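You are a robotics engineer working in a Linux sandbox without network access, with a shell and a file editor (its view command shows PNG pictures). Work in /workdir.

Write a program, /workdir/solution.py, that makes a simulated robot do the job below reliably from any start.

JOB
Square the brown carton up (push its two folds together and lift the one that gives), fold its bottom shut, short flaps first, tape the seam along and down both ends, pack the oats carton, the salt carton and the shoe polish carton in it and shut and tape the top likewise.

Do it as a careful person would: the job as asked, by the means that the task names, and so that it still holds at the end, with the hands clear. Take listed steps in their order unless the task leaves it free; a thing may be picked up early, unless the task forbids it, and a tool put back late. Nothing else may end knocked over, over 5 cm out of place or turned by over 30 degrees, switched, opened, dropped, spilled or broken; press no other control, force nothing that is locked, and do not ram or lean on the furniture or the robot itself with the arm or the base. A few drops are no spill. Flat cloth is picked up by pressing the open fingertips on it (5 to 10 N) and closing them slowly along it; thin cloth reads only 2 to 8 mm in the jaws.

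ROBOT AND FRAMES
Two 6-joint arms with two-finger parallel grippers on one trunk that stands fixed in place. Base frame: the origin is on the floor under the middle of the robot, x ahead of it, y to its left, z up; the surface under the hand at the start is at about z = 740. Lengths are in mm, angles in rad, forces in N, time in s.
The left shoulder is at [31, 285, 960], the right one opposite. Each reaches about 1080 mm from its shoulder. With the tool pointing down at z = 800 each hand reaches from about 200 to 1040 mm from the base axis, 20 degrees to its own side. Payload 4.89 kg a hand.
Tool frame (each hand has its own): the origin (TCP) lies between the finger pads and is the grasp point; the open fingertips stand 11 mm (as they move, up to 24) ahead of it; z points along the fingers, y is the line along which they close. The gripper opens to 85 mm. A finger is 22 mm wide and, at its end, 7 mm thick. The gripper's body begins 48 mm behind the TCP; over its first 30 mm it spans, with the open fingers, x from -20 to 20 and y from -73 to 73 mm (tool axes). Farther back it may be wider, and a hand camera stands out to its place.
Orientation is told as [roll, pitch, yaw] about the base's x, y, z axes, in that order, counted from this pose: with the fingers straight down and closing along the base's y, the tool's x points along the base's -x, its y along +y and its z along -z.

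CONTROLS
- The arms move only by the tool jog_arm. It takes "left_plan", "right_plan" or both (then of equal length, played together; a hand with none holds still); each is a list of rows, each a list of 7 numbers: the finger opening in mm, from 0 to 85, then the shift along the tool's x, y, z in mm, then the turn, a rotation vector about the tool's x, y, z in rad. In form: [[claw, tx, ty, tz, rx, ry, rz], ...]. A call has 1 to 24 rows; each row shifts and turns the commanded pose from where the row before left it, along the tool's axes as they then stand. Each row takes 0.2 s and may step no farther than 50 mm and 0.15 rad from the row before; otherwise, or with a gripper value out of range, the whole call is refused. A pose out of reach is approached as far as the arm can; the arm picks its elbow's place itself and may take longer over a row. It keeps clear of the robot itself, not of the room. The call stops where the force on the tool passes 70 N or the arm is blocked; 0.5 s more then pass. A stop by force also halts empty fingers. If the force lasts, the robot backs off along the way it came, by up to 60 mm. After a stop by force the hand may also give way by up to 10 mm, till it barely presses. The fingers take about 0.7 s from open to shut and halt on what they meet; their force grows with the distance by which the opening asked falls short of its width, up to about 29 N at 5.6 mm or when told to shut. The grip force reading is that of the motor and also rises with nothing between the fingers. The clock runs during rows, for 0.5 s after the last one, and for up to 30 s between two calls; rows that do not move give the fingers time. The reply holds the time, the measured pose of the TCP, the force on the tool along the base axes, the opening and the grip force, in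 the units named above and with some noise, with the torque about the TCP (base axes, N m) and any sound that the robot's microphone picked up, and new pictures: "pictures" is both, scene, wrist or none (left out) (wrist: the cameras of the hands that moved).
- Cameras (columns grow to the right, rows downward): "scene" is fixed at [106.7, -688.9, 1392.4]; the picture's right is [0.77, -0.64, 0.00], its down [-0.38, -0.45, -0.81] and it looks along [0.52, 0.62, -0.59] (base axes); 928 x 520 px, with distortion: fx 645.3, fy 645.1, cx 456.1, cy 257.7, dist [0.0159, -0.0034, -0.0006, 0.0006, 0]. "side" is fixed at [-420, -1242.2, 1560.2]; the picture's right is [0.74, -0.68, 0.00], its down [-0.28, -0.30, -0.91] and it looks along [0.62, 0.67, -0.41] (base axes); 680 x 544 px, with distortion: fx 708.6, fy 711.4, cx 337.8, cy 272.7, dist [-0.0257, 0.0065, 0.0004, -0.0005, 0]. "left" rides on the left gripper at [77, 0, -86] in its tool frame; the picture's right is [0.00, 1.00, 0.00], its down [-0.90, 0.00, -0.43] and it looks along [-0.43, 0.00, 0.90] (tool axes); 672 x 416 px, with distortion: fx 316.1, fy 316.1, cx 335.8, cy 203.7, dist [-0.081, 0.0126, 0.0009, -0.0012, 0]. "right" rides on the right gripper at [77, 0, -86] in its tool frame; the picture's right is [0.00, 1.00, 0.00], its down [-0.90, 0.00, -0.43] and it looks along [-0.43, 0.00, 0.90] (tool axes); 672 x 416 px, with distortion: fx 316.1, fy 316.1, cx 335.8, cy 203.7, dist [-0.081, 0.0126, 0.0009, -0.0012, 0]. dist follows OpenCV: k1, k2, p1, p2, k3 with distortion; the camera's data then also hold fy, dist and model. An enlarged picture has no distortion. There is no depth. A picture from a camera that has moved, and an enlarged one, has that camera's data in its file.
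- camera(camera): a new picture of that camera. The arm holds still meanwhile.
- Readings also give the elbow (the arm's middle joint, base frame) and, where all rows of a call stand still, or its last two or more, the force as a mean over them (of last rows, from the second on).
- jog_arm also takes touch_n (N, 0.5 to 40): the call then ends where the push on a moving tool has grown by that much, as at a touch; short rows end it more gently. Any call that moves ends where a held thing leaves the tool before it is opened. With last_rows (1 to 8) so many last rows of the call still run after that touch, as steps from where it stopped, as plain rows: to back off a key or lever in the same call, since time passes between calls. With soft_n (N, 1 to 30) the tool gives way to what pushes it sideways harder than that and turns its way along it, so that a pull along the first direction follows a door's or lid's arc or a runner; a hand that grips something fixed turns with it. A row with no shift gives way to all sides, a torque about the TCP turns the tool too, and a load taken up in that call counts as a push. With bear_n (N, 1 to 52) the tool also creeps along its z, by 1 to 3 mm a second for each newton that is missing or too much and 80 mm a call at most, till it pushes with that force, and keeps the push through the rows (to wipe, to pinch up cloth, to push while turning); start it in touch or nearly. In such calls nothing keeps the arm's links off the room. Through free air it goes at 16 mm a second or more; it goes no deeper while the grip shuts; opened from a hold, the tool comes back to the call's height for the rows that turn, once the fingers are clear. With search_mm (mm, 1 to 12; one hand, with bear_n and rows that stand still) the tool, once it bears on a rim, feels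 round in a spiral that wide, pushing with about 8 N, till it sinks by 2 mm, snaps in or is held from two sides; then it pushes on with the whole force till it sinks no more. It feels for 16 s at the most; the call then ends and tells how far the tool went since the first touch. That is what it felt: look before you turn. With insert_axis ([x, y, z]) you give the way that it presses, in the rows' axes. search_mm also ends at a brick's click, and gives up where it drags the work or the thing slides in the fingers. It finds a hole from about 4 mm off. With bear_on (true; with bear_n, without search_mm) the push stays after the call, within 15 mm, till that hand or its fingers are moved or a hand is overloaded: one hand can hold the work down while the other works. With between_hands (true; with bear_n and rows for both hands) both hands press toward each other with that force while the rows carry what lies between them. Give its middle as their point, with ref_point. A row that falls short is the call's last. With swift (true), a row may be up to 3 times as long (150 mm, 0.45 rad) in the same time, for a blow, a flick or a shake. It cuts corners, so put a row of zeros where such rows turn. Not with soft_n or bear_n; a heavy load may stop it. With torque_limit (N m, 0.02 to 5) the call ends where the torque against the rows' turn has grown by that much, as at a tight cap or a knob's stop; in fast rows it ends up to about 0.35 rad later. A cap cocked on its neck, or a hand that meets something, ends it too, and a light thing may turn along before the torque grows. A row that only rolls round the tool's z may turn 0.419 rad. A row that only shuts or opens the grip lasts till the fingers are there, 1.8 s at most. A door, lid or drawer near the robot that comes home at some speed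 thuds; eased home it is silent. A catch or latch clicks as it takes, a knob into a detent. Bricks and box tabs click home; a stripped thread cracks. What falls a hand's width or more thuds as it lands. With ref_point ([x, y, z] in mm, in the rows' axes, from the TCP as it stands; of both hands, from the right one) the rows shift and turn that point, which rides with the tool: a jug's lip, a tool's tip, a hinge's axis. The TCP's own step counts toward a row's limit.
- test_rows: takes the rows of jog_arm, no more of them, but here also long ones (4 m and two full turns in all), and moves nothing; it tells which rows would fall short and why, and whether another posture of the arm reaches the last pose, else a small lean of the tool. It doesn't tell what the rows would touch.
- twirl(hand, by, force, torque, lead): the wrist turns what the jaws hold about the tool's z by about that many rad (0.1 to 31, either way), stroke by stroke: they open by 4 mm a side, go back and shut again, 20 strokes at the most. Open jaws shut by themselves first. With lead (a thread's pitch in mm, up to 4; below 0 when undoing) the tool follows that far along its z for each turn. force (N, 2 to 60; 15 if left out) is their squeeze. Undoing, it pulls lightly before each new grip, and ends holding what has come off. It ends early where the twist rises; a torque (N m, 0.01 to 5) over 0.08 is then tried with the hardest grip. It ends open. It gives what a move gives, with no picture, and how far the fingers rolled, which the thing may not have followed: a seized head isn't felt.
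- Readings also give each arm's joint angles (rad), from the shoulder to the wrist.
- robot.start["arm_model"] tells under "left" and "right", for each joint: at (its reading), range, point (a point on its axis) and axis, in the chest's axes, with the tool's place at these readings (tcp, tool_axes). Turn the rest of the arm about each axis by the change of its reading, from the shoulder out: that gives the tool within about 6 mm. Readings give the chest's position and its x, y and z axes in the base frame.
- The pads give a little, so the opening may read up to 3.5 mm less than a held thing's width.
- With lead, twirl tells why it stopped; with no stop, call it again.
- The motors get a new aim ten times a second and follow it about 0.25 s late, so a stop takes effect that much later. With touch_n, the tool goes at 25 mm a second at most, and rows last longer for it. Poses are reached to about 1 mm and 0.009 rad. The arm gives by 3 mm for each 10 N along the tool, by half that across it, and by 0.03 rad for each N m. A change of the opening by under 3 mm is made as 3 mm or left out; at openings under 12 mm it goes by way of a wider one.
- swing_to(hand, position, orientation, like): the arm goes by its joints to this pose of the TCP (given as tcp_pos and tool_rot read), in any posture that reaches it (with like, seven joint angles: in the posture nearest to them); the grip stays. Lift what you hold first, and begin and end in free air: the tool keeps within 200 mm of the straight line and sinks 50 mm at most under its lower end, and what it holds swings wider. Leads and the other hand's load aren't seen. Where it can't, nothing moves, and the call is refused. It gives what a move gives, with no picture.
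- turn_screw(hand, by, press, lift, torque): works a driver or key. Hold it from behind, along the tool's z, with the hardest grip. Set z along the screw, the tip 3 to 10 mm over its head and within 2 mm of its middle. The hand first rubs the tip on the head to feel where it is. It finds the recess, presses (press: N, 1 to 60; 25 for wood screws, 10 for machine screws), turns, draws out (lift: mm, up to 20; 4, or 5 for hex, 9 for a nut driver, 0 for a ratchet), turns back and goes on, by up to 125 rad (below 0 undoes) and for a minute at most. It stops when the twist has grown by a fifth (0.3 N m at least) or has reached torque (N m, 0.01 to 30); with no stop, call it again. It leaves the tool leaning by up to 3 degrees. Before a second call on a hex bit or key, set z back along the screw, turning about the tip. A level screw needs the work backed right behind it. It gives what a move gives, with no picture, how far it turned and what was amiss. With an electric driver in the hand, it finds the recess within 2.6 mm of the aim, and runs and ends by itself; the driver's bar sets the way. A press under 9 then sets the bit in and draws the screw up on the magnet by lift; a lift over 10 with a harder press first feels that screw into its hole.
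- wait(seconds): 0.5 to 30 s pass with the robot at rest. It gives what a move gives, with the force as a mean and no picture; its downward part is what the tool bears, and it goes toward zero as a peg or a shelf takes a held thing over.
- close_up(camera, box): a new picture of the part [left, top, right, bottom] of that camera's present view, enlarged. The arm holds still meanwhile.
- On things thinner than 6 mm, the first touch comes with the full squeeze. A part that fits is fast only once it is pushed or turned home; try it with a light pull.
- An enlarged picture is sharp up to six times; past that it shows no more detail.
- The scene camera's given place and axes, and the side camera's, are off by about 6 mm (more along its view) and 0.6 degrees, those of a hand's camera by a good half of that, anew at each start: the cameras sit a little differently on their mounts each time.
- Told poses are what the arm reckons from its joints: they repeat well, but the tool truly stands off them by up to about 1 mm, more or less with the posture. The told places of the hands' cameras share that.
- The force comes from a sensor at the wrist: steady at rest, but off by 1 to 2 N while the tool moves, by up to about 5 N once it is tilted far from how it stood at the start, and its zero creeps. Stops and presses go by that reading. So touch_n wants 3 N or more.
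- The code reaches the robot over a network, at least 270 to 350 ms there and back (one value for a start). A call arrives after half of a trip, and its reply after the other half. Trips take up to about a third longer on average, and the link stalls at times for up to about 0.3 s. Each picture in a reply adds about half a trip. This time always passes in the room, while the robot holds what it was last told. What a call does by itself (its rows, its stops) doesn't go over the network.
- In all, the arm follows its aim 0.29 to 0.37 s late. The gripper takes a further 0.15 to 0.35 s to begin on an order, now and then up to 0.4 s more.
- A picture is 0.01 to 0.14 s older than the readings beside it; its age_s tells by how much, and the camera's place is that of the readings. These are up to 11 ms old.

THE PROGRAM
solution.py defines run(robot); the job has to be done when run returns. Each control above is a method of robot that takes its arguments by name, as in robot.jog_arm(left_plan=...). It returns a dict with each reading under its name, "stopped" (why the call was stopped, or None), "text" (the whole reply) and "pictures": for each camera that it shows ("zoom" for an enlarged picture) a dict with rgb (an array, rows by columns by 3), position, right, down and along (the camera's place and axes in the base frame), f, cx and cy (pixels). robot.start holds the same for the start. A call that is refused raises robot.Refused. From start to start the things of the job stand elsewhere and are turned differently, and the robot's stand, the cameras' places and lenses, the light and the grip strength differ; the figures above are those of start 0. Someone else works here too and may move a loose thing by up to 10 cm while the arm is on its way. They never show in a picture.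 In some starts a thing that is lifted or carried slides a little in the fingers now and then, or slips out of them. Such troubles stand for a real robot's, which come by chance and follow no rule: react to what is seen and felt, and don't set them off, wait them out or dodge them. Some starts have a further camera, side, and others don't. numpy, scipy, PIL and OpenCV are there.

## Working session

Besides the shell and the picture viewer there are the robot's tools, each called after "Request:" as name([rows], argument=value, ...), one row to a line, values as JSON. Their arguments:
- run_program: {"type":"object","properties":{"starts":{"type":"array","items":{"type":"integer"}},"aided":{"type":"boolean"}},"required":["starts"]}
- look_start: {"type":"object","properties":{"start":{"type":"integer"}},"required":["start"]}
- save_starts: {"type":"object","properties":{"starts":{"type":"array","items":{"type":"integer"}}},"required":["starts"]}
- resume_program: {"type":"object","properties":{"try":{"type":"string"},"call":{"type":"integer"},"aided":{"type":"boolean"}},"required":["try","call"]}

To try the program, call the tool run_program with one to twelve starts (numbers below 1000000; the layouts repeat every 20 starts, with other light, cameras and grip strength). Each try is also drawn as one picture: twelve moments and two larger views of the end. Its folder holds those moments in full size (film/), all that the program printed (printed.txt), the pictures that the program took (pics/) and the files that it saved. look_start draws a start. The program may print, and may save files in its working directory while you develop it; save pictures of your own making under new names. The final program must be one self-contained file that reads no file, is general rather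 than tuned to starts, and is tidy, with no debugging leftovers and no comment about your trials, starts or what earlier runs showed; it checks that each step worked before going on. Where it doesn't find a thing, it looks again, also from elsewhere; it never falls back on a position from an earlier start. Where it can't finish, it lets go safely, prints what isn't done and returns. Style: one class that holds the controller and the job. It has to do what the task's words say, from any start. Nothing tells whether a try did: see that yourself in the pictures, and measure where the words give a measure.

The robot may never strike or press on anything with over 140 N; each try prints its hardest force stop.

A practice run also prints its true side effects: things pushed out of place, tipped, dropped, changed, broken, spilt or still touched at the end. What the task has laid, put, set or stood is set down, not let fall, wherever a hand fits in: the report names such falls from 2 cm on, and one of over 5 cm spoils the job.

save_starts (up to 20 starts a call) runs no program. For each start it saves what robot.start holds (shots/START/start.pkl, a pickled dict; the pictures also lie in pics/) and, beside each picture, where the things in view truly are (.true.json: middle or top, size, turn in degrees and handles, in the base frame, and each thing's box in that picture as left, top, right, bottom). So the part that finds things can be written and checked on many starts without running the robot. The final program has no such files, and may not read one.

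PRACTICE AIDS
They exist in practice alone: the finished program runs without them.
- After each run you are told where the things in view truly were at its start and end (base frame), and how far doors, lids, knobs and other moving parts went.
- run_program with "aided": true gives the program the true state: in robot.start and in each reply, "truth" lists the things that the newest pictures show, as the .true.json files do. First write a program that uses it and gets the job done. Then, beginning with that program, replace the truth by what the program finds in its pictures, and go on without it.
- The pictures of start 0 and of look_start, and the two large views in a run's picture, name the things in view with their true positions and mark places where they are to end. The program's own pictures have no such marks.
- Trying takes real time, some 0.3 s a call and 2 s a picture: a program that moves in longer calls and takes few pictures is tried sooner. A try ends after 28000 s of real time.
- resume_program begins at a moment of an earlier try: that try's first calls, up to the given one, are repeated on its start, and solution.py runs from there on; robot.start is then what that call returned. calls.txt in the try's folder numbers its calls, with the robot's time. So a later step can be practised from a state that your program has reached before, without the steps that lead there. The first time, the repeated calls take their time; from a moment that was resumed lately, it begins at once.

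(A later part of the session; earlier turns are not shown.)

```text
truly, parts that move: brown carton back wall turns from 90 (shut) to 0 (open) degrees: 178 at the start, 50.7 to 178 on the way, 90.2 at the end; brown carton back bottom flap turns from 90 (shut) to 0 (open) degrees: 0 at the start, 0 to 90.3 on the way, 90 at the end; brown carton right wall turns from 90 (shut) to 0 (open) degrees: 2 at the start, 2 to 129.3 on the way, 89.8 at the end; brown carton right bottom flap turns from 90 (shut) to 0 (open) degrees: -0 at the start, -0 to 97.5 on the way, 89.7 at the end; brown carton back top flap turns from 90 (shut) to 0 (open) degrees: 0 at the start, -0.5 to 90.3 on the way, 89.8 at the end; brown carton right top flap turns from 90 (shut) to 0 (open) degrees: -0 at the start, -0 to 98.3 on the way, 89.8 at the end; brown carton front bottom flap turns from 90 (shut) to 0 (open) degrees: 0 at the start, -0.8 to 90.3 on the way, 90 at the end; brown carton left wall turns from 90 (shut) to 0 (open) degrees: 2 at the start, 2 to 129.3 on the way, 89.8 at the end
The carton is packed and taped shut.

start 176: the program ran to its end; ended at 1210 s after 457 calls; force stops 0; side effects: none; picture: runs/082_start176/film.png
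truly, at the start (base frame, mm): brown carton middle [595.0, -80.0, 742.0], turned -90.0 degrees; oats carton middle [726.0, 234.0, 760.0], turned 36.0 degrees; brown carton inside top [550.0, -80.0, 828.0], turned -90.0 degrees; salt carton middle [579.0, 126.0, 758.0], turned 102.0 degrees; shoe polish carton middle [460.0, 166.0, 755.0], turned 34.0 degrees; seven tile middle [660.0, 460.0, 777.0], turned -90.0 degrees; eight tile middle [590.0, 460.0, 777.0], turned -90.0 degrees; six tile middle [660.0, 510.0, 777.0], turned -90.0 degrees; three tile middle [590.0, 510.0, 777.0], turned -90.0 degrees; brown carton back wall middle [595.0, -250.0, 752.0], turned to 178.0 degrees (shut 90.0, open 0.0); brown carton right wall middle [595.0, -285.0, 745.0], turned to 2.0 degrees (shut 90.0, open 0.0); brown carton back top flap middle [689.0, -250.0, 752.0], turned to 0.0 degrees (shut 90.0, open 0.0); brown carton right top flap middle [685.0, -285.0, 745.0], turned to -0.0 degrees (shut 90.0, open 0.0); brown carton back bottom flap middle [501.0, -250.0, 752.0], turned to 0.0 degrees (shut 90.0, open 0.0); brown carton right bottom flap middle [505.0, -285.0, 745.0], turned to -0.0 degrees (shut 90.0, open 0.0); five tile middle [660.0, 560.0, 777.0], turned -90.0 degrees
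truly, at the end (base frame, mm): brown carton middle [663.0, -117.0, 792.0], turned -45.0 degrees; oats carton middle [543.0, -121.0, 767.0], turned -144.0 degrees; brown carton inside top [602.0, -179.0, 748.0], turned -45.0 degrees; salt carton middle [646.0, -251.0, 765.0], turned 42.0 degrees; shoe polish carton middle [589.0, -194.0, 758.0], turned -134.0 degrees; brown carton left top flap middle [546.0, -123.0, 839.0], turned to 89.8 degrees (shut 90.0, open 0.0); brown carton right top flap middle [658.0, -234.0, 839.0], turned to 89.8 degrees (shut 90.0, open 0.0); brown carton left wall middle [516.0, -93.0, 792.0], turned to 89.8 degrees (shut 90.0, open 0.0); brown carton right wall middle [688.0, -265.0, 792.0], turned to 89.8 degrees (shut 90.0, open 0.0); brown carton front top flap middle [633.0, -148.0, 843.0], turned to 90.1 degrees (shut 90.0, open 0.0); brown carton back top flap middle [571.0, -210.0, 843.0], turned to 89.9 degrees (shut 90.0, open 0.0); brown carton left bottom flap middle [546.0, -123.0, 745.0], turned to 89.7 degrees (shut 90.0, open 0.0); red tape gun middle [647.0, -517.0, 769.0], turned 10.0 degrees; brown carton right bottom flap middle [658.0, -234.0, 745.0], turned to 89.7 degrees (shut 90.0, open 0.0); brown carton back wall middle [541.0, -240.0, 792.0], turned to 90.2 degrees (shut 90.0, open 0.0); brown carton front bottom flap middle [633.0, -148.0, 742.0], turned to 90.0 degrees (shut 90.0, open 0.0)
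truly, parts that move: brown carton back wall turns from 90 (shut) to 0 (open) degrees: 178 at the start, 51.1 to 178 on the way, 90.2 at the end; brown carton right wall turns from 90 (shut) to 0 (open) degrees: 2 at the start, 2 to 128.9 on the way, 89.8 at the end; brown carton back top flap turns from 90 (shut) to 0 (open) degrees: 0 at the start, -0.4 to 90.3 on the way, 89.9 at the end; brown carton right top flap turns from 90 (shut) to 0 (open) degrees: -0 at the start, -0 to 96.9 on the way, 89.8 at the end; brown carton back bottom flap turns from 90 (shut) to 0 (open) degrees: 0 at the start, 0 to 90.3 on the way, 90 at the end; brown carton right bottom flap turns from 90 (shut) to 0 (open) degrees: -0 at the start, -0 to 97 on the way, 89.7 at the end; brown carton left bottom flap turns from 90 (shut) to 0 (open) degrees: 0 at the start, 0 to 95.6 on the way, 89.7 at the end; brown carton front bottom flap turns from 90 (shut) to 0 (open) degrees: 0 at the start, -0.6 to 90.3 on the way, 90 at the end
The carton is packed and taped shut.

start 177: the program ran to its end; ended at 1322 s after 485 calls; force stops 0; side effects: none; picture: runs/082_start177/film.png
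truly, at the start (base frame, mm): brown carton middle [595.0, -130.0, 742.0], turned -90.0 degrees; oats carton middle [748.0, 124.0, 760.0], turned 119.0 degrees; brown carton inside top [550.0, -130.0, 828.0], turned -90.0 degrees; salt carton middle [582.0, 66.0, 758.0], turned -98.0 degrees; shoe polish carton middle [565.0, 206.0, 755.0], turned -81.0 degrees; seven tile middle [660.0, 410.0, 777.0], turned -90.0 degrees; eight tile middle [590.0, 410.0, 777.0], turned -90.0 degrees; six tile middle [660.0, 460.0, 777.0], turned -90.0 degrees; three tile middle [590.0, 460.0, 777.0], turned -90.0 degrees; five tile middle [660.0, 510.0, 777.0], turned -90.0 degrees; zero tile middle [590.0, 510.0, 777.0], turned -90.0 degrees; brown carton back bottom flap middle [501.0, -300.0, 752.0], turned to 0.0 degrees (shut 90.0, open 0.0); brown carton back wall middle [595.0, -300.0, 752.0], turned to 178.0 degrees (shut 90.0, open 0.0); brown carton right bottom flap middle [505.0, -335.0, 745.0], turned to -0.0 degrees (shut 90.0, open 0.0); brown carton front bottom flap middle [501.0, -130.0, 742.0], turned to 0.0 degrees (shut 90.0, open 0.0); brown carton left bottom flap middle [505.0, -95.0, 749.0], turned to 0.0 degrees (shut 90.0, open 0.0)
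truly, at the end (base frame, mm): brown carton middle [664.0, -117.0, 792.0], turned -45.0 degrees; oats carton middle [543.0, -123.0, 767.0], turned 39.0 degrees; brown carton inside top [603.0, -178.0, 748.0], turned -45.0 degrees; salt carton middle [650.0, -251.0, 765.0], turned -136.0 degrees; shoe polish carton middle [592.0, -193.0, 758.0], turned 45.0 degrees; brown carton left top flap middle [548.0, -123.0, 839.0], turned to 89.8 degrees (shut 90.0, open 0.0); brown carton left wall middle [517.0, -93.0, 792.0], turned to 89.8 degrees (shut 90.0, open 0.0); brown carton right top flap middle [659.0, -234.0, 839.0], turned to 89.8 degrees (shut 90.0, open 0.0); brown carton right wall middle [690.0, -264.0, 792.0], turned to 89.8 degrees (shut 90.0, open 0.0); brown carton front top flap middle [634.0, -147.0, 843.0], turned to 90.1 degrees (shut 90.0, open 0.0); brown carton back top flap middle [573.0, -210.0, 843.0], turned to 89.8 degrees (shut 90.0, open 0.0); brown carton left bottom flap middle [548.0, -123.0, 745.0], turned to 89.7 degrees (shut 90.0, open 0.0); brown carton back wall middle [543.0, -240.0, 792.0], turned to 90.2 degrees (shut 90.0, open 0.0); brown carton right bottom flap middle [659.0, -234.0, 745.0], turned to 89.7 degrees (shut 90.0, open 0.0); brown carton front bottom flap middle [634.0, -147.0, 742.0], turned to 90.0 degrees (shut 90.0, open 0.0); brown carton back bottom flap middle [573.0, -210.0, 742.0], turned to 90.0 degrees (shut 90.0, open 0.0)
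truly, parts that move: brown carton back bottom flap turns from 90 (shut) to 0 (open) degrees: 0 at the start, 0 to 90.3 on the way, 90 at the end; brown carton back wall turns from 90 (shut) to 0 (open) degrees: 178 at the start, 51.6 to 178 on the way, 90.2 at the end; brown carton right bottom flap turns from 90 (shut) to 0 (open) degrees: -0 at the start, -0 to 98.9 on the way, 89.7 at the end; brown carton front bottom flap turns from 90 (shut) to 0 (open) degrees: 0 at the start, -0.7 to 90.3 on the way, 90 at the end; brown carton left bottom flap turns from 90 (shut) to 0 (open) degrees: 0 at the start, 0 to 97.3 on the way, 89.7 at the end; brown carton back top flap turns from 90 (shut) to 0 (open) degrees: 0 at the start, -0.4 to 90.3 on the way, 89.8 at the end; brown carton left wall turns from 90 (shut) to 0 (open) degrees: 2 at the start, 2 to 128.4 on the way, 89.8 at the end; brown carton right wall turns from 90 (shut) to 0 (open) degrees: 2 at the start, 2 to 128.4 on the way, 89.8 at the end
The carton is packed and taped shut.

start 178: the program ran to its end; ended at 1042 s after 389 calls; force stops 0; side effects: none; picture: runs/082_start178/film.png
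truly, at the start (base frame, mm): brown carton middle [788.0, -34.0, 742.0], turned -95.0 degrees; oats carton middle [750.0, 269.0, 760.0], turned 102.0 degrees; brown carton inside top [743.0, -30.0, 828.0], turned -95.0 degrees; salt carton middle [613.0, 149.0, 758.0], turned -12.0 degrees; shoe polish carton middle [630.0, 292.0, 755.0], turned 167.0 degrees; brown carton back bottom flap middle [681.0, -196.0, 752.0], turned to 0.0 degrees (shut 90.0, open 0.0); brown carton right bottom flap middle [682.0, -231.0, 745.0], turned to -0.0 degrees (shut 90.0, open 0.0); eight tile middle [690.0, 510.0, 777.0], turned -90.0 degrees; seven tile middle [760.0, 510.0, 777.0], turned -90.0 degrees; three tile middle [690.0, 560.0, 777.0], turned -90.0 degrees; brown carton back wall middle [774.0, -203.0, 752.0], turned to 178.0 degrees (shut 90.0, open 0.0); brown carton front bottom flap middle [694.0, -26.0, 742.0], turned to 0.0 degrees (shut 90.0, open 0.0); six tile middle [760.0, 560.0, 777.0], turned -90.0 degrees; brown carton left bottom flap middle [701.0, 8.0, 749.0], turned to 0.0 degrees (shut 90.0, open 0.0)
truly, at the end (base frame, mm): brown carton middle [712.0, -118.0, 792.0], turned -45.0 degrees; oats carton middle [591.0, -122.0, 767.0], turned 36.0 degrees; brown carton inside top [651.0, -179.0, 748.0], turned -45.0 degrees; salt carton middle [697.0, -252.0, 765.0], turned -135.0 degrees; shoe polish carton middle [637.0, -194.0, 758.0], turned 45.0 degrees; brown carton left top flap middle [596.0, -123.0, 839.0], turned to 89.8 degrees (shut 90.0, open 0.0); brown carton left wall middle [565.0, -93.0, 792.0], turned to 89.8 degrees (shut 90.0, open 0.0); brown carton right top flap middle [706.0, -235.0, 839.0], turned to 89.8 degrees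 (shut 90.0, open 0.0); brown carton right wall middle [737.0, -266.0, 792.0], turned to 89.8 degrees (shut 90.0, open 0.0); brown carton front top flap middle [682.0, -148.0, 843.0], turned to 90.0 degrees (shut 90.0, open 0.0); brown carton back top flap middle [620.0, -210.0, 843.0], turned to 89.8 degrees (shut 90.0, open 0.0); red tape gun middle [749.0, -444.0, 769.0], turned 32.0 degrees; brown carton left bottom flap middle [596.0, -123.0, 745.0], turned to 89.7 degrees (shut 90.0, open 0.0); brown carton back wall middle [589.0, -241.0, 792.0], turned to 90.2 degrees (shut 90.0, open 0.0); brown carton right bottom flap middle [706.0, -235.0, 745.0], turned to 89.7 degrees (shut 90.0, open 0.0); brown carton front bottom flap middle [682.0, -148.0, 742.0], turned to 90.0 degrees (shut 90.0, open 0.0)
truly, parts that move: brown carton back bottom flap turns from 90 (shut) to 0 (open) degrees: 0 at the start, 0 to 90.3 on the way, 90 at the end; brown carton right bottom flap turns from 90 (shut) to 0 (open) degrees: -0 at the start, -0 to 95.8 on the way, 89.7 at the end; brown carton back wall turns from 90 (shut) to 0 (open) degrees: 178 at the start, 51 to 178 on the way, 90.2 at the end; brown carton front bottom flap turns from 90 (shut) to 0 (open) degrees: 0 at the start, -0.8 to 90.3 on the way, 90 at the end; brown carton left bottom flap turns from 90 (shut) to 0 (open) degrees: 0 at the start, 0 to 97.1 on the way, 89.7 at the end; brown carton right wall turns from 90 (shut) to 0 (open) degrees: 2 at the start, 2 to 129 on the way, 89.8 at the end; brown carton left wall turns from 90 (shut) to 0 (open) degrees: 2 at the start, 2 to 129 on the way, 89.8 at the end; brown carton left top flap turns from 90 (shut) to 0 (open) degrees: 0 at the start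, 0 to 96.8 on the way, 89.8 at the end
The carton is packed and taped shut.

start 179: the program ran to its end; ended at 1083 s after 412 calls; force stops 0; side effects: none; picture: runs/082_start179/film.png
truly, at the start (base frame, mm): brown carton middle [492.0, -179.0, 742.0], turned -71.0 degrees; oats carton middle [741.0, 93.0, 760.0], turned -122.0 degrees; brown carton inside top [450.0, -194.0, 828.0], turned -71.0 degrees; salt carton middle [520.0, 45.0, 758.0], turned -39.0 degrees; shoe polish carton middle [452.0, 145.0, 755.0], turned -16.0 degrees; brown carton right top flap middle [645.0, -343.0, 745.0], turned to -0.0 degrees (shut 90.0, open 0.0); brown carton back top flap middle [637.0, -309.0, 752.0], turned to 0.0 degrees (shut 90.0, open 0.0); brown carton right wall middle [560.0, -373.0, 745.0], turned to 2.0 degrees (shut 90.0, open 0.0); brown carton back wall middle [548.0, -340.0, 752.0], turned to 178.0 degrees (shut 90.0, open 0.0); leaflet middle [889.0, -267.0, 873.0], turned -98.0 degrees; seven tile middle [610.0, 360.0, 777.0], turned -90.0 degrees; brown carton right bottom flap middle [475.0, -402.0, 745.0], turned to -0.0 degrees (shut 90.0, open 0.0); brown carton back bottom flap middle [460.0, -371.0, 752.0], turned to 0.0 degrees (shut 90.0, open 0.0); eight tile middle [540.0, 360.0, 777.0], turned -90.0 degrees; red tape gun middle [641.0, -662.0, 769.0], turned 8.0 degrees; six tile middle [610.0, 410.0, 777.0], turned -90.0 degrees
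truly, at the end (base frame, mm): brown carton middle [611.0, -138.0, 792.0], turned -45.0 degrees; oats carton middle [495.0, -143.0, 767.0], turned 34.0 degrees; brown carton inside top [550.0, -200.0, 748.0], turned -45.0 degrees; salt carton middle [599.0, -273.0, 765.0], turned -133.0 degrees; shoe polish carton middle [537.0, -217.0, 758.0], turned -135.0 degrees; brown carton left top flap middle [494.0, -145.0, 839.0], turned to 89.8 degrees (shut 90.0, open 0.0); brown carton left wall middle [464.0, -115.0, 792.0], turned to 89.8 degrees (shut 90.0, open 0.0); brown carton right top flap middle [607.0, -255.0, 839.0], turned to 89.8 degrees (shut 90.0, open 0.0); brown carton right wall middle [637.0, -286.0, 792.0], turned to 89.8 degrees (shut 90.0, open 0.0); brown carton front top flap middle [581.0, -169.0, 843.0], turned to 90.1 degrees (shut 90.0, open 0.0); brown carton back top flap middle [520.0, -231.0, 843.0], turned to 89.8 degrees (shut 90.0, open 0.0); brown carton left bottom flap middle [494.0, -145.0, 745.0], turned to 89.7 degrees (shut 90.0, open 0.0); brown carton back wall middle [490.0, -262.0, 792.0], turned to 90.2 degrees (shut 90.0, open 0.0); leaflet middle [889.0, -267.0, 873.0], turned -98.0 degrees; brown carton front bottom flap middle [581.0, -169.0, 742.0], turned to 90.0 degrees (shut 90.0, open 0.0); brown carton back bottom flap middle [520.0, -231.0, 742.0], turned to 90.0 degrees (shut 90.0, open 0.0)
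truly, parts that move: brown carton right top flap turns from 90 (shut) to 0 (open) degrees: -0 at the start, -0 to 96.7 on the way, 89.8 at the end; brown carton back top flap turns from 90 (shut) to 0 (open) degrees: 0 at the start, -0.2 to 90.3 on the way, 89.8 at the end; brown carton right wall turns from 90 (shut) to 0 (open) degrees: 2 at the start, 2 to 129.3 on the way, 89.8 at the end; brown carton back wall turns from 90 (shut) to 0 (open) degrees: 178 at the start, 50.7 to 178 on the way, 90.2 at the end; brown carton right bottom flap turns from 90 (shut) to 0 (open) degrees: -0 at the start, -0 to 96.1 on the way, 89.7 at the end; brown carton back bottom flap turns from 90 (shut) to 0 (open) degrees: 0 at the start, 0 to 90.3 on the way, 90 at the end; brown carton left bottom flap turns from 90 (shut) to 0 (open) degrees: 0 at the start, 0 to 93.8 on the way, 89.7 at the end; brown carton left wall turns from 90 (shut) to 0 (open) degrees: 2 at the start, 2 to 129.3 on the way, 89.8 at the end
The carton is packed and taped shut.
```

```bash
cd /workdir && cat endpics.sh sheet.sh; for i in 0 1 2 3 4 5 6 7 8 9; do echo -n "17$i: "; ls runs/082_start17$i/pics/*.png 2>/dev/null | wc -l; done; ./endpics.sh 082_start17{0..9}; ls -la tmp/m.png
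```

```text
#!/bin/bash
# last two hand-camera pictures of each run, cropped on the carton
python - "$@" <<'P'
import cv2,glob,sys,numpy as np
T=[]
for r in sys.argv[1:]:
    for x in sorted(glob.glob(f'runs/{r}/pics/*.png'))[-2:]:
        t=cv2.resize(cv2.imread(x)[20:290,215:465],None,fx=1.2,fy=1.2,interpolation=cv2.INTER_CUBIC)
        cv2.putText(t,r.split('start')[1],(4,18),0,.6,(0,255,255),2); T.append(t)
n=6 if len(T)>4 else len(T)
while len(T)%n: T.append(T[0]*0)
cv2.imwrite('tmp/m.png',np.vstack([np.hstack(T[i:i+n]) for i in range(0,len(T),n)]))
P
#!/bin/bash
# sheet.sh RUN [from to [width]] : contact sheet of the program's pictures
python - "$@" <<'P'
import cv2,glob,sys,numpy as np,os
a=sys.argv[1:]; F=[f for f in sorted(glob.glob(f'runs/{a[0]}/pics/*.png')) if not os.path.basename(f).startswith('000')]
if len(a)>2: F=[f for f in F if int(a[1])<=int(os.path.basename(f)[:3])<=int(a[2])]
w=int(a[3]) if len(a)>3 else 168; n=1680//w; T=[]
for f in F:
    t=cv2.resize(cv2.imread(f),(w,w*416//672),interpolation=cv2.INTER_AREA); cv2.putText(t,os.path.basename(f)[:5],(2,12),0,.4,(0,255,255),1); T.append(t)
while len(T)%n: T.append(T[0]*0)
cv2.imwrite('tmp/m.png',np.vstack([np.hstack(T[i:i+n]) for i in range(0,len(T),n)]))
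P
170: 69
171: 66
172: 66
173: 70
174: 66
175: 66
176: 83
177: 90
178: 68
179: 72
-rw-r--r-- 1 agent agent 2316747 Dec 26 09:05 tmp/m.png
```

View /workdir/tmp/m.png

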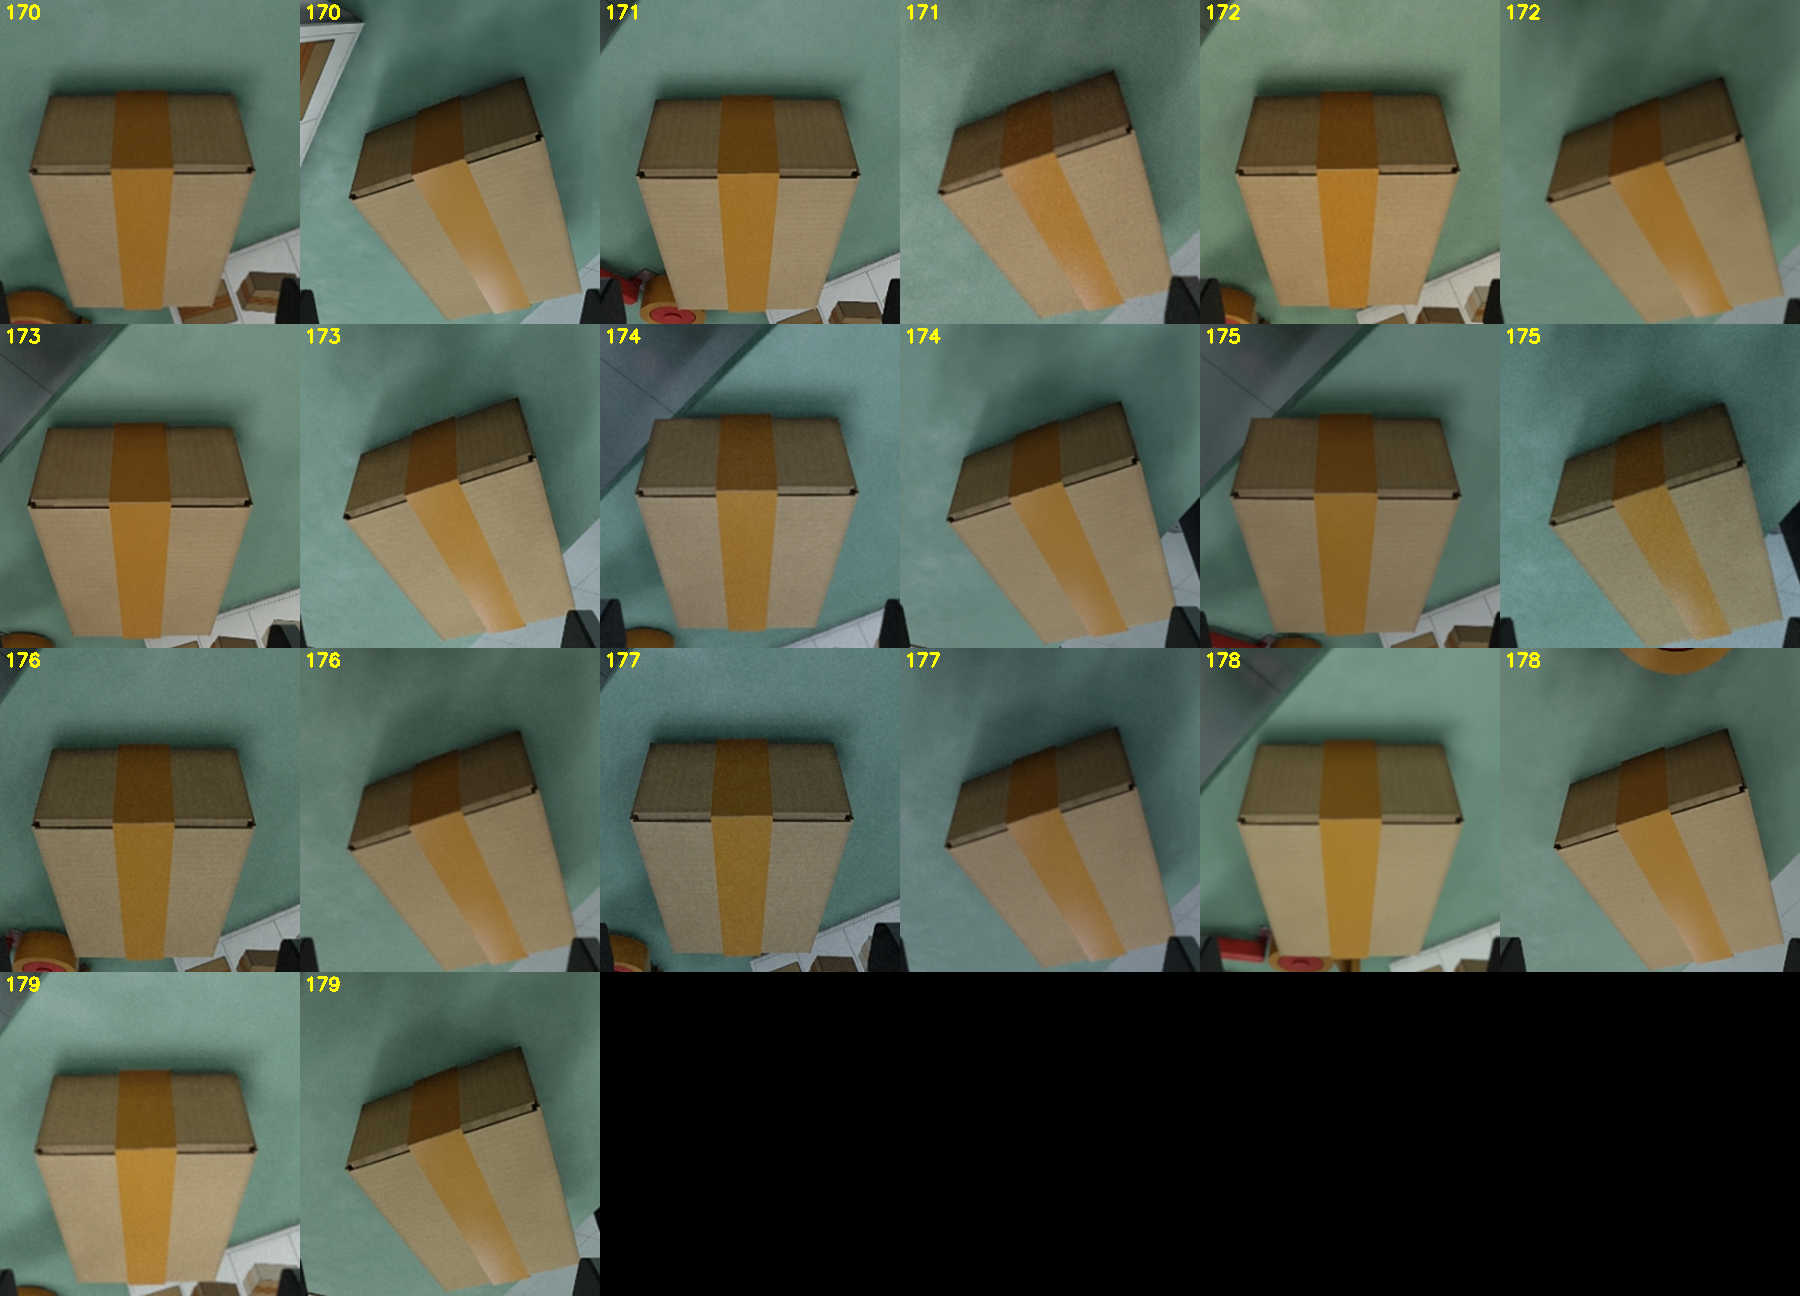

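```bash
cd /workdir && ./sheet.sh 082_start177
```

```text
(no output)
```

View /workdir/tmp/m.png

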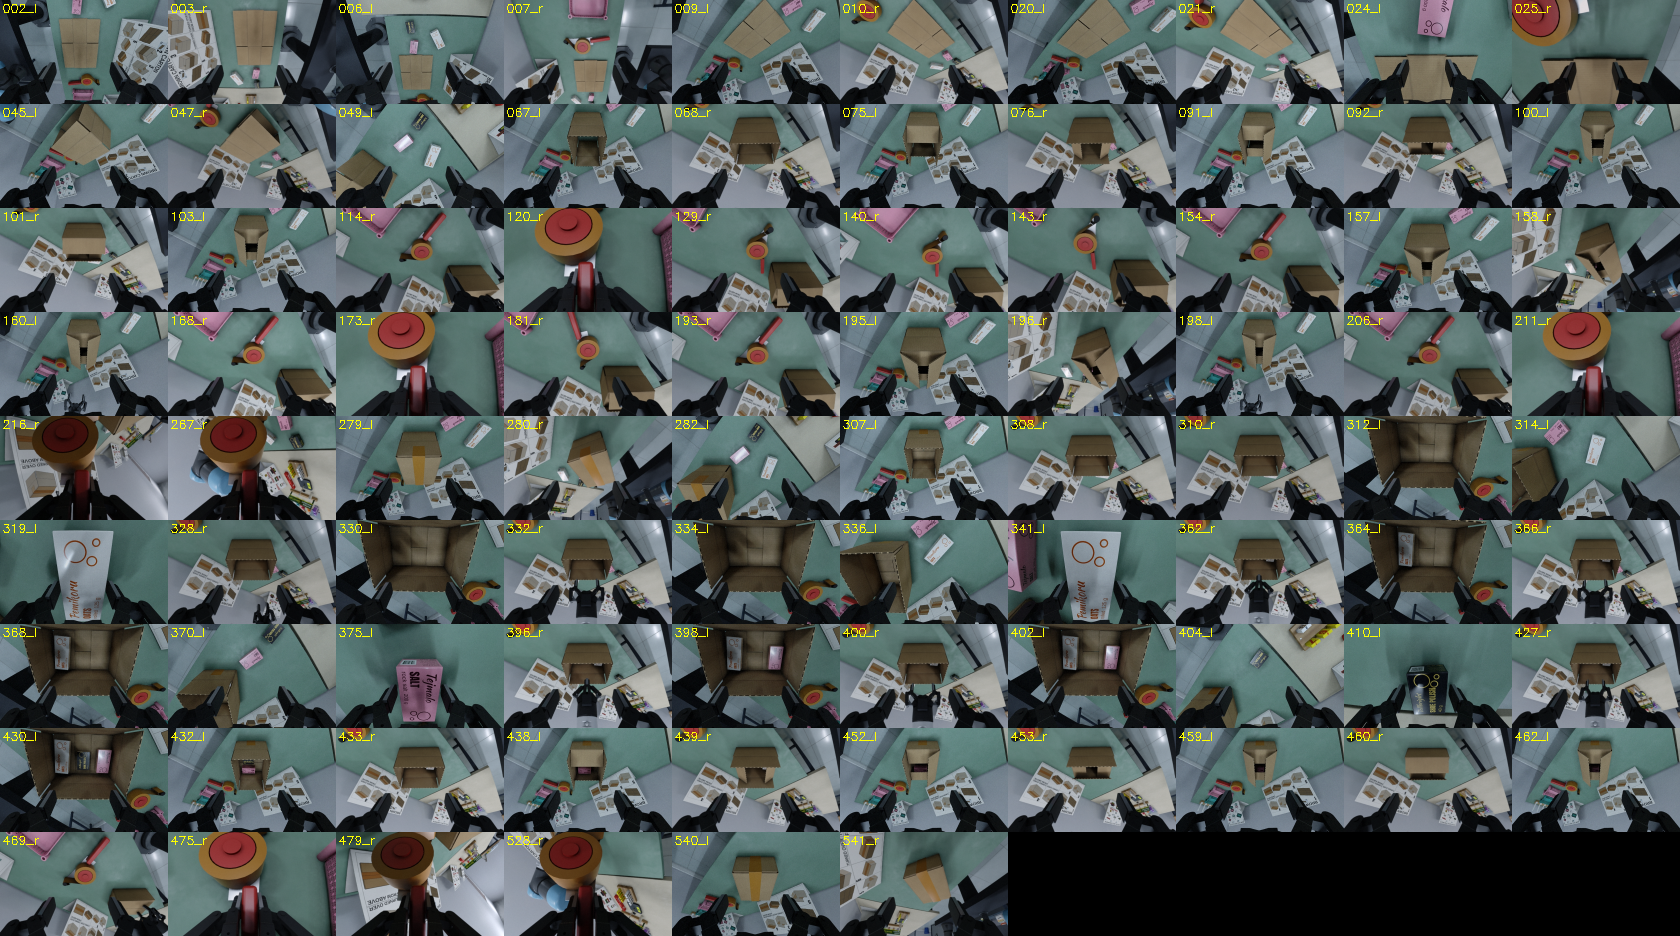

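```bash
cd /workdir && ./sheet.sh 082_start176
```

```text
(no output)
```

View /workdir/tmp/m.png

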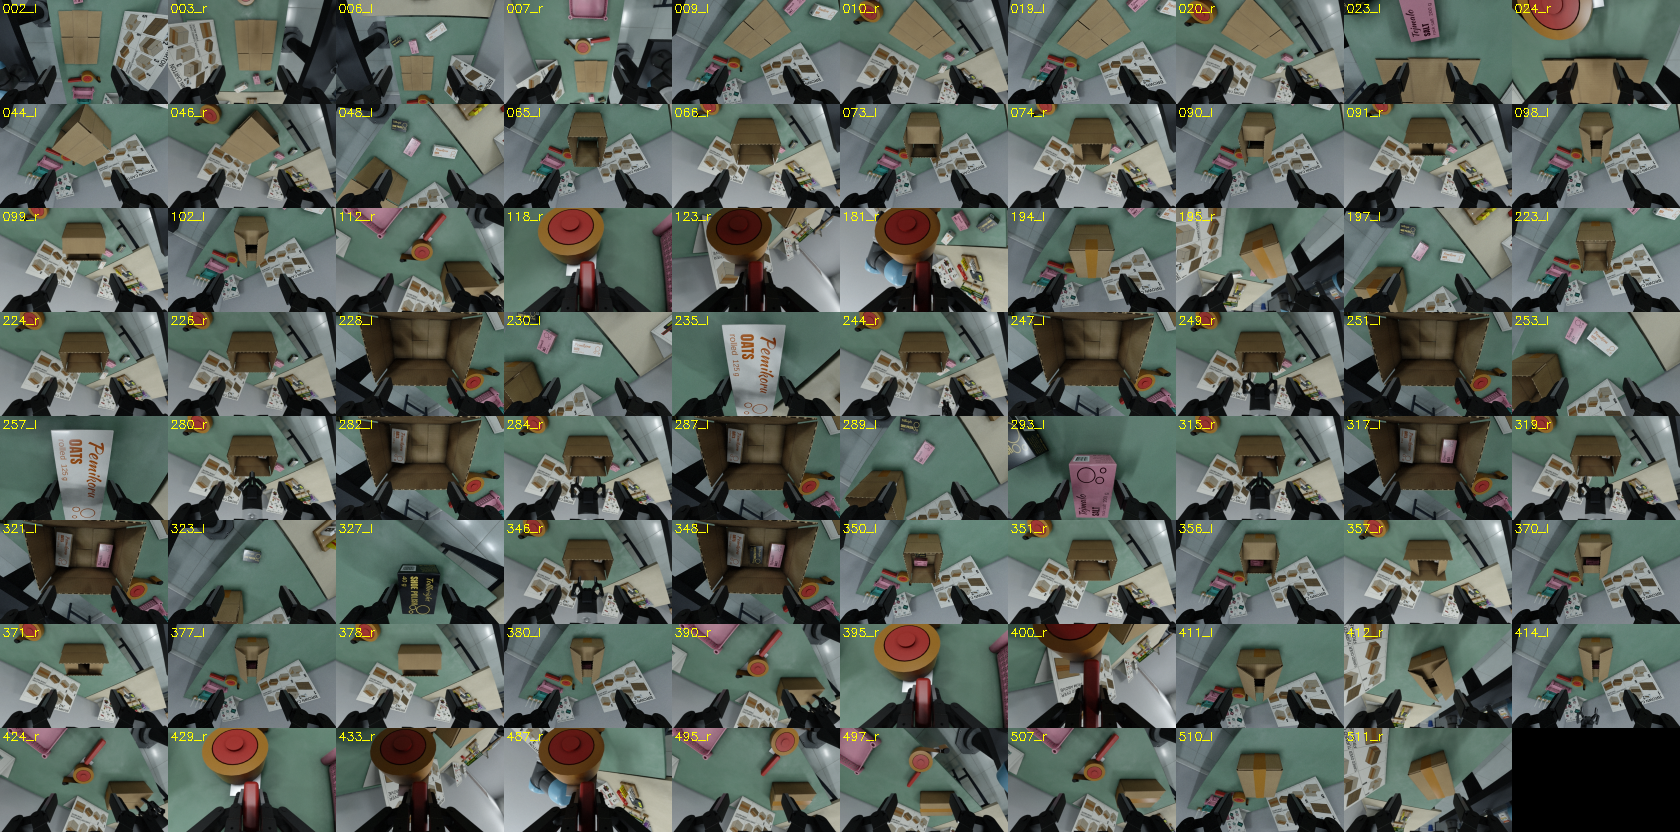

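```bash
cd /workdir && for r in 170 179 173 178; do ./sheet.sh 082_start$r 0 999 120; cp tmp/m.png tmp/m_$r.png; done; python -c "
import cv2,numpy as np
cv2.imwrite('tmp/m.png',np.vstack([cv2.imread(f'tmp/m_{r}.png') for r in (170,179,173,178)]))"; for i in 0 1 2 3 4 5 6 7 8 9; do echo "17$i: $(grep -ci -E 'slip|left the|thud|fell' runs/082_start17$i/calls.txt)"; done; head -5 runs/082_start177/calls.txt; ls runs/082_start177
```

```text
170: 0
171: 0
172: 0
173: 0
174: 0
175: 0
176: 0
177: 0
178: 0
179: 0
1 3.9 s jog_arm
2 4.4 s camera
3 5.0 s camera
4 9.0 s jog_arm
5 9.5 s camera
calls.txt
film
film.png
pics
printed.txt
solution.py
```

View /workdir/tmp/m.png

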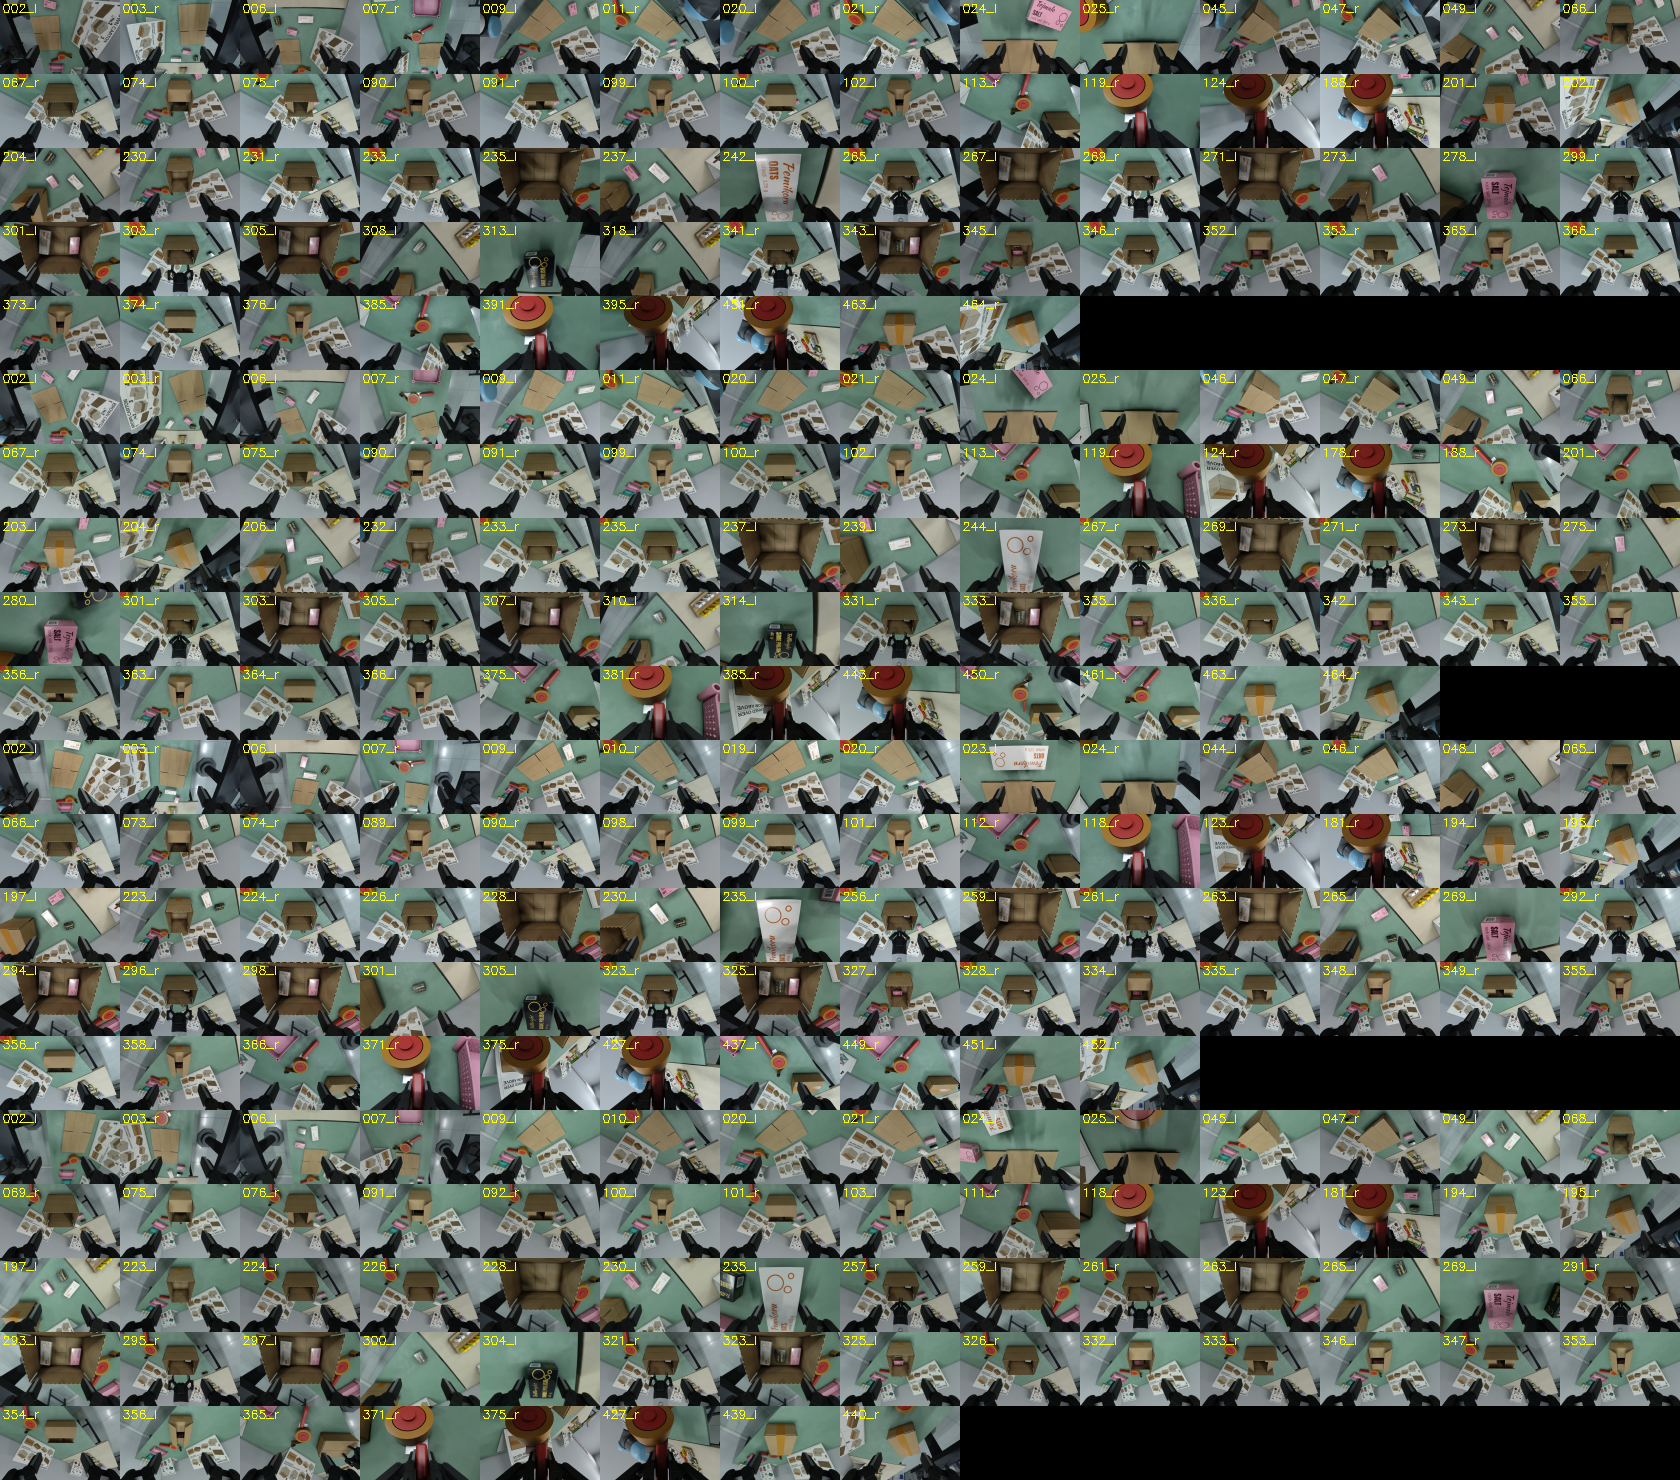

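```bash
cd /workdir && sed -n 150,175p runs/082_start179/calls.txt; cat runs/082_start179/printed.txt | tail -5; grep -n "def " src/f_gun.py; sed -n 1,200p src/f_gun.py
```

```text
150 391.6 s jog_arm
151 394.0 s jog_arm
152 399.7 s jog_arm
153 401.5 s jog_arm
154 401.8 s camera
155 411.3 s jog_arm
156 412.9 s jog_arm
157 417.1 s jog_arm
158 419.0 s jog_arm
159 424.9 s jog_arm
160 426.6 s jog_arm
161 428.6 s jog_arm
162 430.7 s jog_arm
163 436.5 s jog_arm
164 439.5 s jog_arm
165 439.8 s camera
166 446.1 s jog_arm
167 446.4 s camera
168 446.9 s camera
169 450.7 s jog_arm
170 451.0 s camera
171 460.4 s jog_arm
172 462.0 s jog_arm
173 464.7 s jog_arm
174 467.5 s jog_arm
175 470.5 s jog_arm
The carton is packed and taped shut.
3:    def gun_pose(self, point, axes, at):
9:    def gun_over(self, place, pitch, clear):
14:    def gun_is_firm(self):
18:        def holding(slide, sink, droop, aside=0.0, skew=0.0):
22:        def model(values):
34:    def see_gun(self):
36:        def find(views):
49:    def grip_gun(self):
56:    def take_gun(self):
68:    def turning_place(self):
75:    def gun_way(self):
84:    def put_gun_back(self):
89:    def draw_gun(self, rest):
116:    def vault_gun(self):
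118:        def vaulting(pitch, clear):
129:    def tip_gun(self, towards):
136:    def recover_gun(self):
    # ------------------------------------------------------------------ the tape gun

    def gun_pose(self, point, axes, at):
        """The right hand's pose that gives the held gun these axes, with one point of it at a place."""
        origin, held = self.gun_in_hand
        tool = axes @ held.T
        return at - tool @ (origin + held @ point), tool

    def gun_over(self, place, pitch, clear):
        """The held gun over a place (x, y, yaw), nose down by a pitch and so clear of the table."""
        axes = turn(Z, place[2]) @ turn(Y, pitch)
        return self.gun_pose(np.zeros(3), axes, np.r_[place[:2], self.table + clear - (GUN_HULL @ axes[2]).min()])

    def gun_is_firm(self):
        """Measure how the gun sits in the hand, and tell whether it has kept its place in the fingers."""
        view, (position, tool) = self.view("right"), self.pose("right")

        def holding(slide, sink, droop, aside=0.0, skew=0.0):
            axes = GUN_HELD @ turn(Y, droop) @ turn(Z, skew)
            return GUN_HELD @ [slide, aside, sink] - axes @ GUN_GRIP, axes

        def model(values):
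            origin, axes = holding(*values)
            return position + (origin + gun_faces() @ axes.T) @ tool.T

        for slide in (0.0, 30.0, -25.0, 60.0, 85.0):
            values, met = self.fit([view], model, [slide, 0.0, 0.0, 0.0, 0.0], [8.0, 5.0, 8.0, 1.0, 2.0],
                                   *GUN_KINDS, (30, 18, 10, 5, 3))
            if met > 0.6:
                break
        self.gun_in_hand = holding(*values[:3]) if met > 0.6 else holding(75.0, 0.0, 0.0)
        return met > 0.6 and np.all(abs(values[:3]) < [20.0, 9.0, 8.0])

    def see_gun(self):
        """Find the gun, and tell how it rests."""
        def find(views):
            place = self.find_gun(views)
            if place is not None and np.all(self.gun_likeness(views, place, UPRIGHT)[0] > [0.6, 0.35]):
                return place, UPRIGHT
            return self.find_fallen_gun(views) if len(views) > 1 else None

        for _ in range(2):
            target = np.r_[self.gun[:2], self.table + GUN_LYING]
            self.gun, rest = self.search("tape gun", find, target, ("right",), out=200.0, over=340.0)
            if np.linalg.norm(self.gun[:2] - target[:2]) < 70.0:
                break
        return rest

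    def grip_gun(self):
        """Come down on the gun where it was seen and shut the fingers on its handle."""
        if not self.move(right=self.gun_over(self.gun, 0.0, 0.0), step=4.0, touch=6.0):
            if 17.0 < self.grip("right", 0.0) < 42.0:
                self.held["right"] = "tape gun"
        return self.held["right"] is not None

    def take_gun(self):
        """Grip the gun by its handle, from behind, so that it does not droop."""
        for _ in range(4):
            if self.see_gun() != UPRIGHT:
                continue
            self.gun_home, self.gun_in_hand = self.gun, (-GUN_HELD @ GUN_GRIP, GUN_HELD)
            self.travel(right=(*self.gun_over(self.gun, 0.0, 70.0), 60.0))
            if self.grip_gun() and self.gun_is_firm():
                return
            self.let_go("right", 60.0)
        raise Trouble("the tape gun could not be taken")

    def turning_place(self):
        """The freest spot of the table by the carton's far end."""
        middle, u, v = self.carton_axes()
        spots = self.grid(0.0).reshape(-1, 3)
        away = np.linalg.norm((spots - middle - 220.0 * u + 220.0 * v)[:, :2], axis=1)
        return spots[np.argmax(np.minimum(self.room_at(spots), 175.0) - 0.4 * away), :2]

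    def gun_way(self):
        """Way points from the gun's place to the carton's far end, with the gun's nose kept low."""
        start = np.r_[self.turning_place(), wrap(self.gun_home[2], GUN_YAW)]
        end = np.r_[start[:2], wrap(self.carton["yaw"] - 90.0, GUN_YAW)]
        stations = ([(self.gun_home, 0.0), (self.gun_home, 8.0), (start, 8.0)]
                    + [(spot, 20.0) for spot in np.linspace(start, end, 15)]
                    + [(end, pitch) for pitch in (35.0, 50.0, 70.0, 90.0)])
        return [self.gun_over(spot, pitch, 18.0) for spot, pitch in stations]

    def put_gun_back(self):
        self.move(right=self.gun_way()[::-1], step=30.0)
        self.move(right=self.gun_over(self.gun_home, 0.0, -6.0), step=1.5, touch=4.0)
        self.let_go("right", 60.0)

    def draw_gun(self, rest):
        """Draw a fallen gun by its handle: an upright one to its place, any other to the free spot to right it."""
        axes, height, yaw = GUN_RESTS[rest]
        grip = GUN_DRAWN * axes[:, 0] + (height - GUN_LYING) * Z
        back = 180.0 * (yaw > 180.0)
        tool = leaning(heading(back))
        self.gun_in_hand = -tool.T @ [grip[0], 0.0, max(grip[2], 0.0)], tool.T
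        hover = *self.gun_over(self.gun, 0.0, 60.0), 72.0
        if self.is_cramped(hover):
            roll = placed(axes @ GUN_ROLL, self.gun[0], self.gun[1], self.table + height, self.gun[2])
            self.draw_aside("right", np.r_[roll[:2], 2.0 * roll[2] - self.table])
            return
        self.travel(right=hover)
        if not self.grip_gun():
            return
        towards = -turn(Z, yaw) @ axes[:, 2] * [1, 1, 0]
        start = np.r_[self.turning_place(), wrap(self.gun[2], GUN_YAW + back)]
        end = np.r_[start[:2], wrap(yaw, GUN_YAW + back)]
        goal = self.gun_home if rest == UPRIGHT else end - 0.8 * height * towards
        way, self.gun = [self.gun, *np.linspace(start, end, 15), goal], goal
        self.move(right=[self.gun_over(spot, 12.0, 2.0) for spot in way] + [self.gun_over(self.gun, 0.0, 2.0)],
                  step=25.0, loaded=True)
        if rest == FLIPPED:
            self.vault_gun()
        elif rest != UPRIGHT:
            self.tip_gun(towards)

    def vault_gun(self):
        """Turn the gun over its nose; the table then swings it through between the fingers."""
        def vaulting(pitch, clear):
            place = self.gun - min(0.8 * pitch, GUN_NOSE * (1.0 + cos(pitch))) * heading(self.gun[2])
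            return self.gun_over(place, pitch, clear)[0], self.gun_over(place, min(pitch, 110, 250 - pitch), clear)[1]

        self.let_go("right", 45.0, 0.0)
        tool = leaning(X, -35.0)
        self.gun_in_hand = -GUN_TAIL * tool[0], tool.T
        if self.grip_gun():
            self.move(right=[vaulting(pitch, 8.0) for pitch in range(10, 111, 20)]
                      + [vaulting(pitch, 1.0) for pitch in range(110, 181, 10)], step=25.0, loaded=True)

    def tip_gun(self, towards):
        """Tip the gun from its edge so far that it settles on its side."""
        position, tool = self.aim["right"]
        edge = np.r_[position[:2], self.table + 2.0] + GUN_LYING * towards
        tips = [turn(np.cross(Z, towards), angle) for angle in (20, 40, 55)]
        self.move(right=[(edge + tip @ (position - edge), tip @ tool) for tip in tips], step=20.0, loaded=True)

    def recover_gun(self):
        """Find the gun that fell from the hand, and bring it back to its place."""
        for _ in range(14):
            position, tool = self.pose("right")
            self.gun = position + tool @ self.gun_in_hand[0]
            self.let_go("right", 60.0)
            rest = self.see_gun()
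            off = self.gun - self.gun_home
            if rest == UPRIGHT and np.hypot(*off[:2]) < 30.0 and abs(wrap(off[2])) < 12.0:
                return
            with suppress(Slipped):
                self.draw_gun(rest)
        raise Trouble("the tape gun fell and could not be laid back")
```

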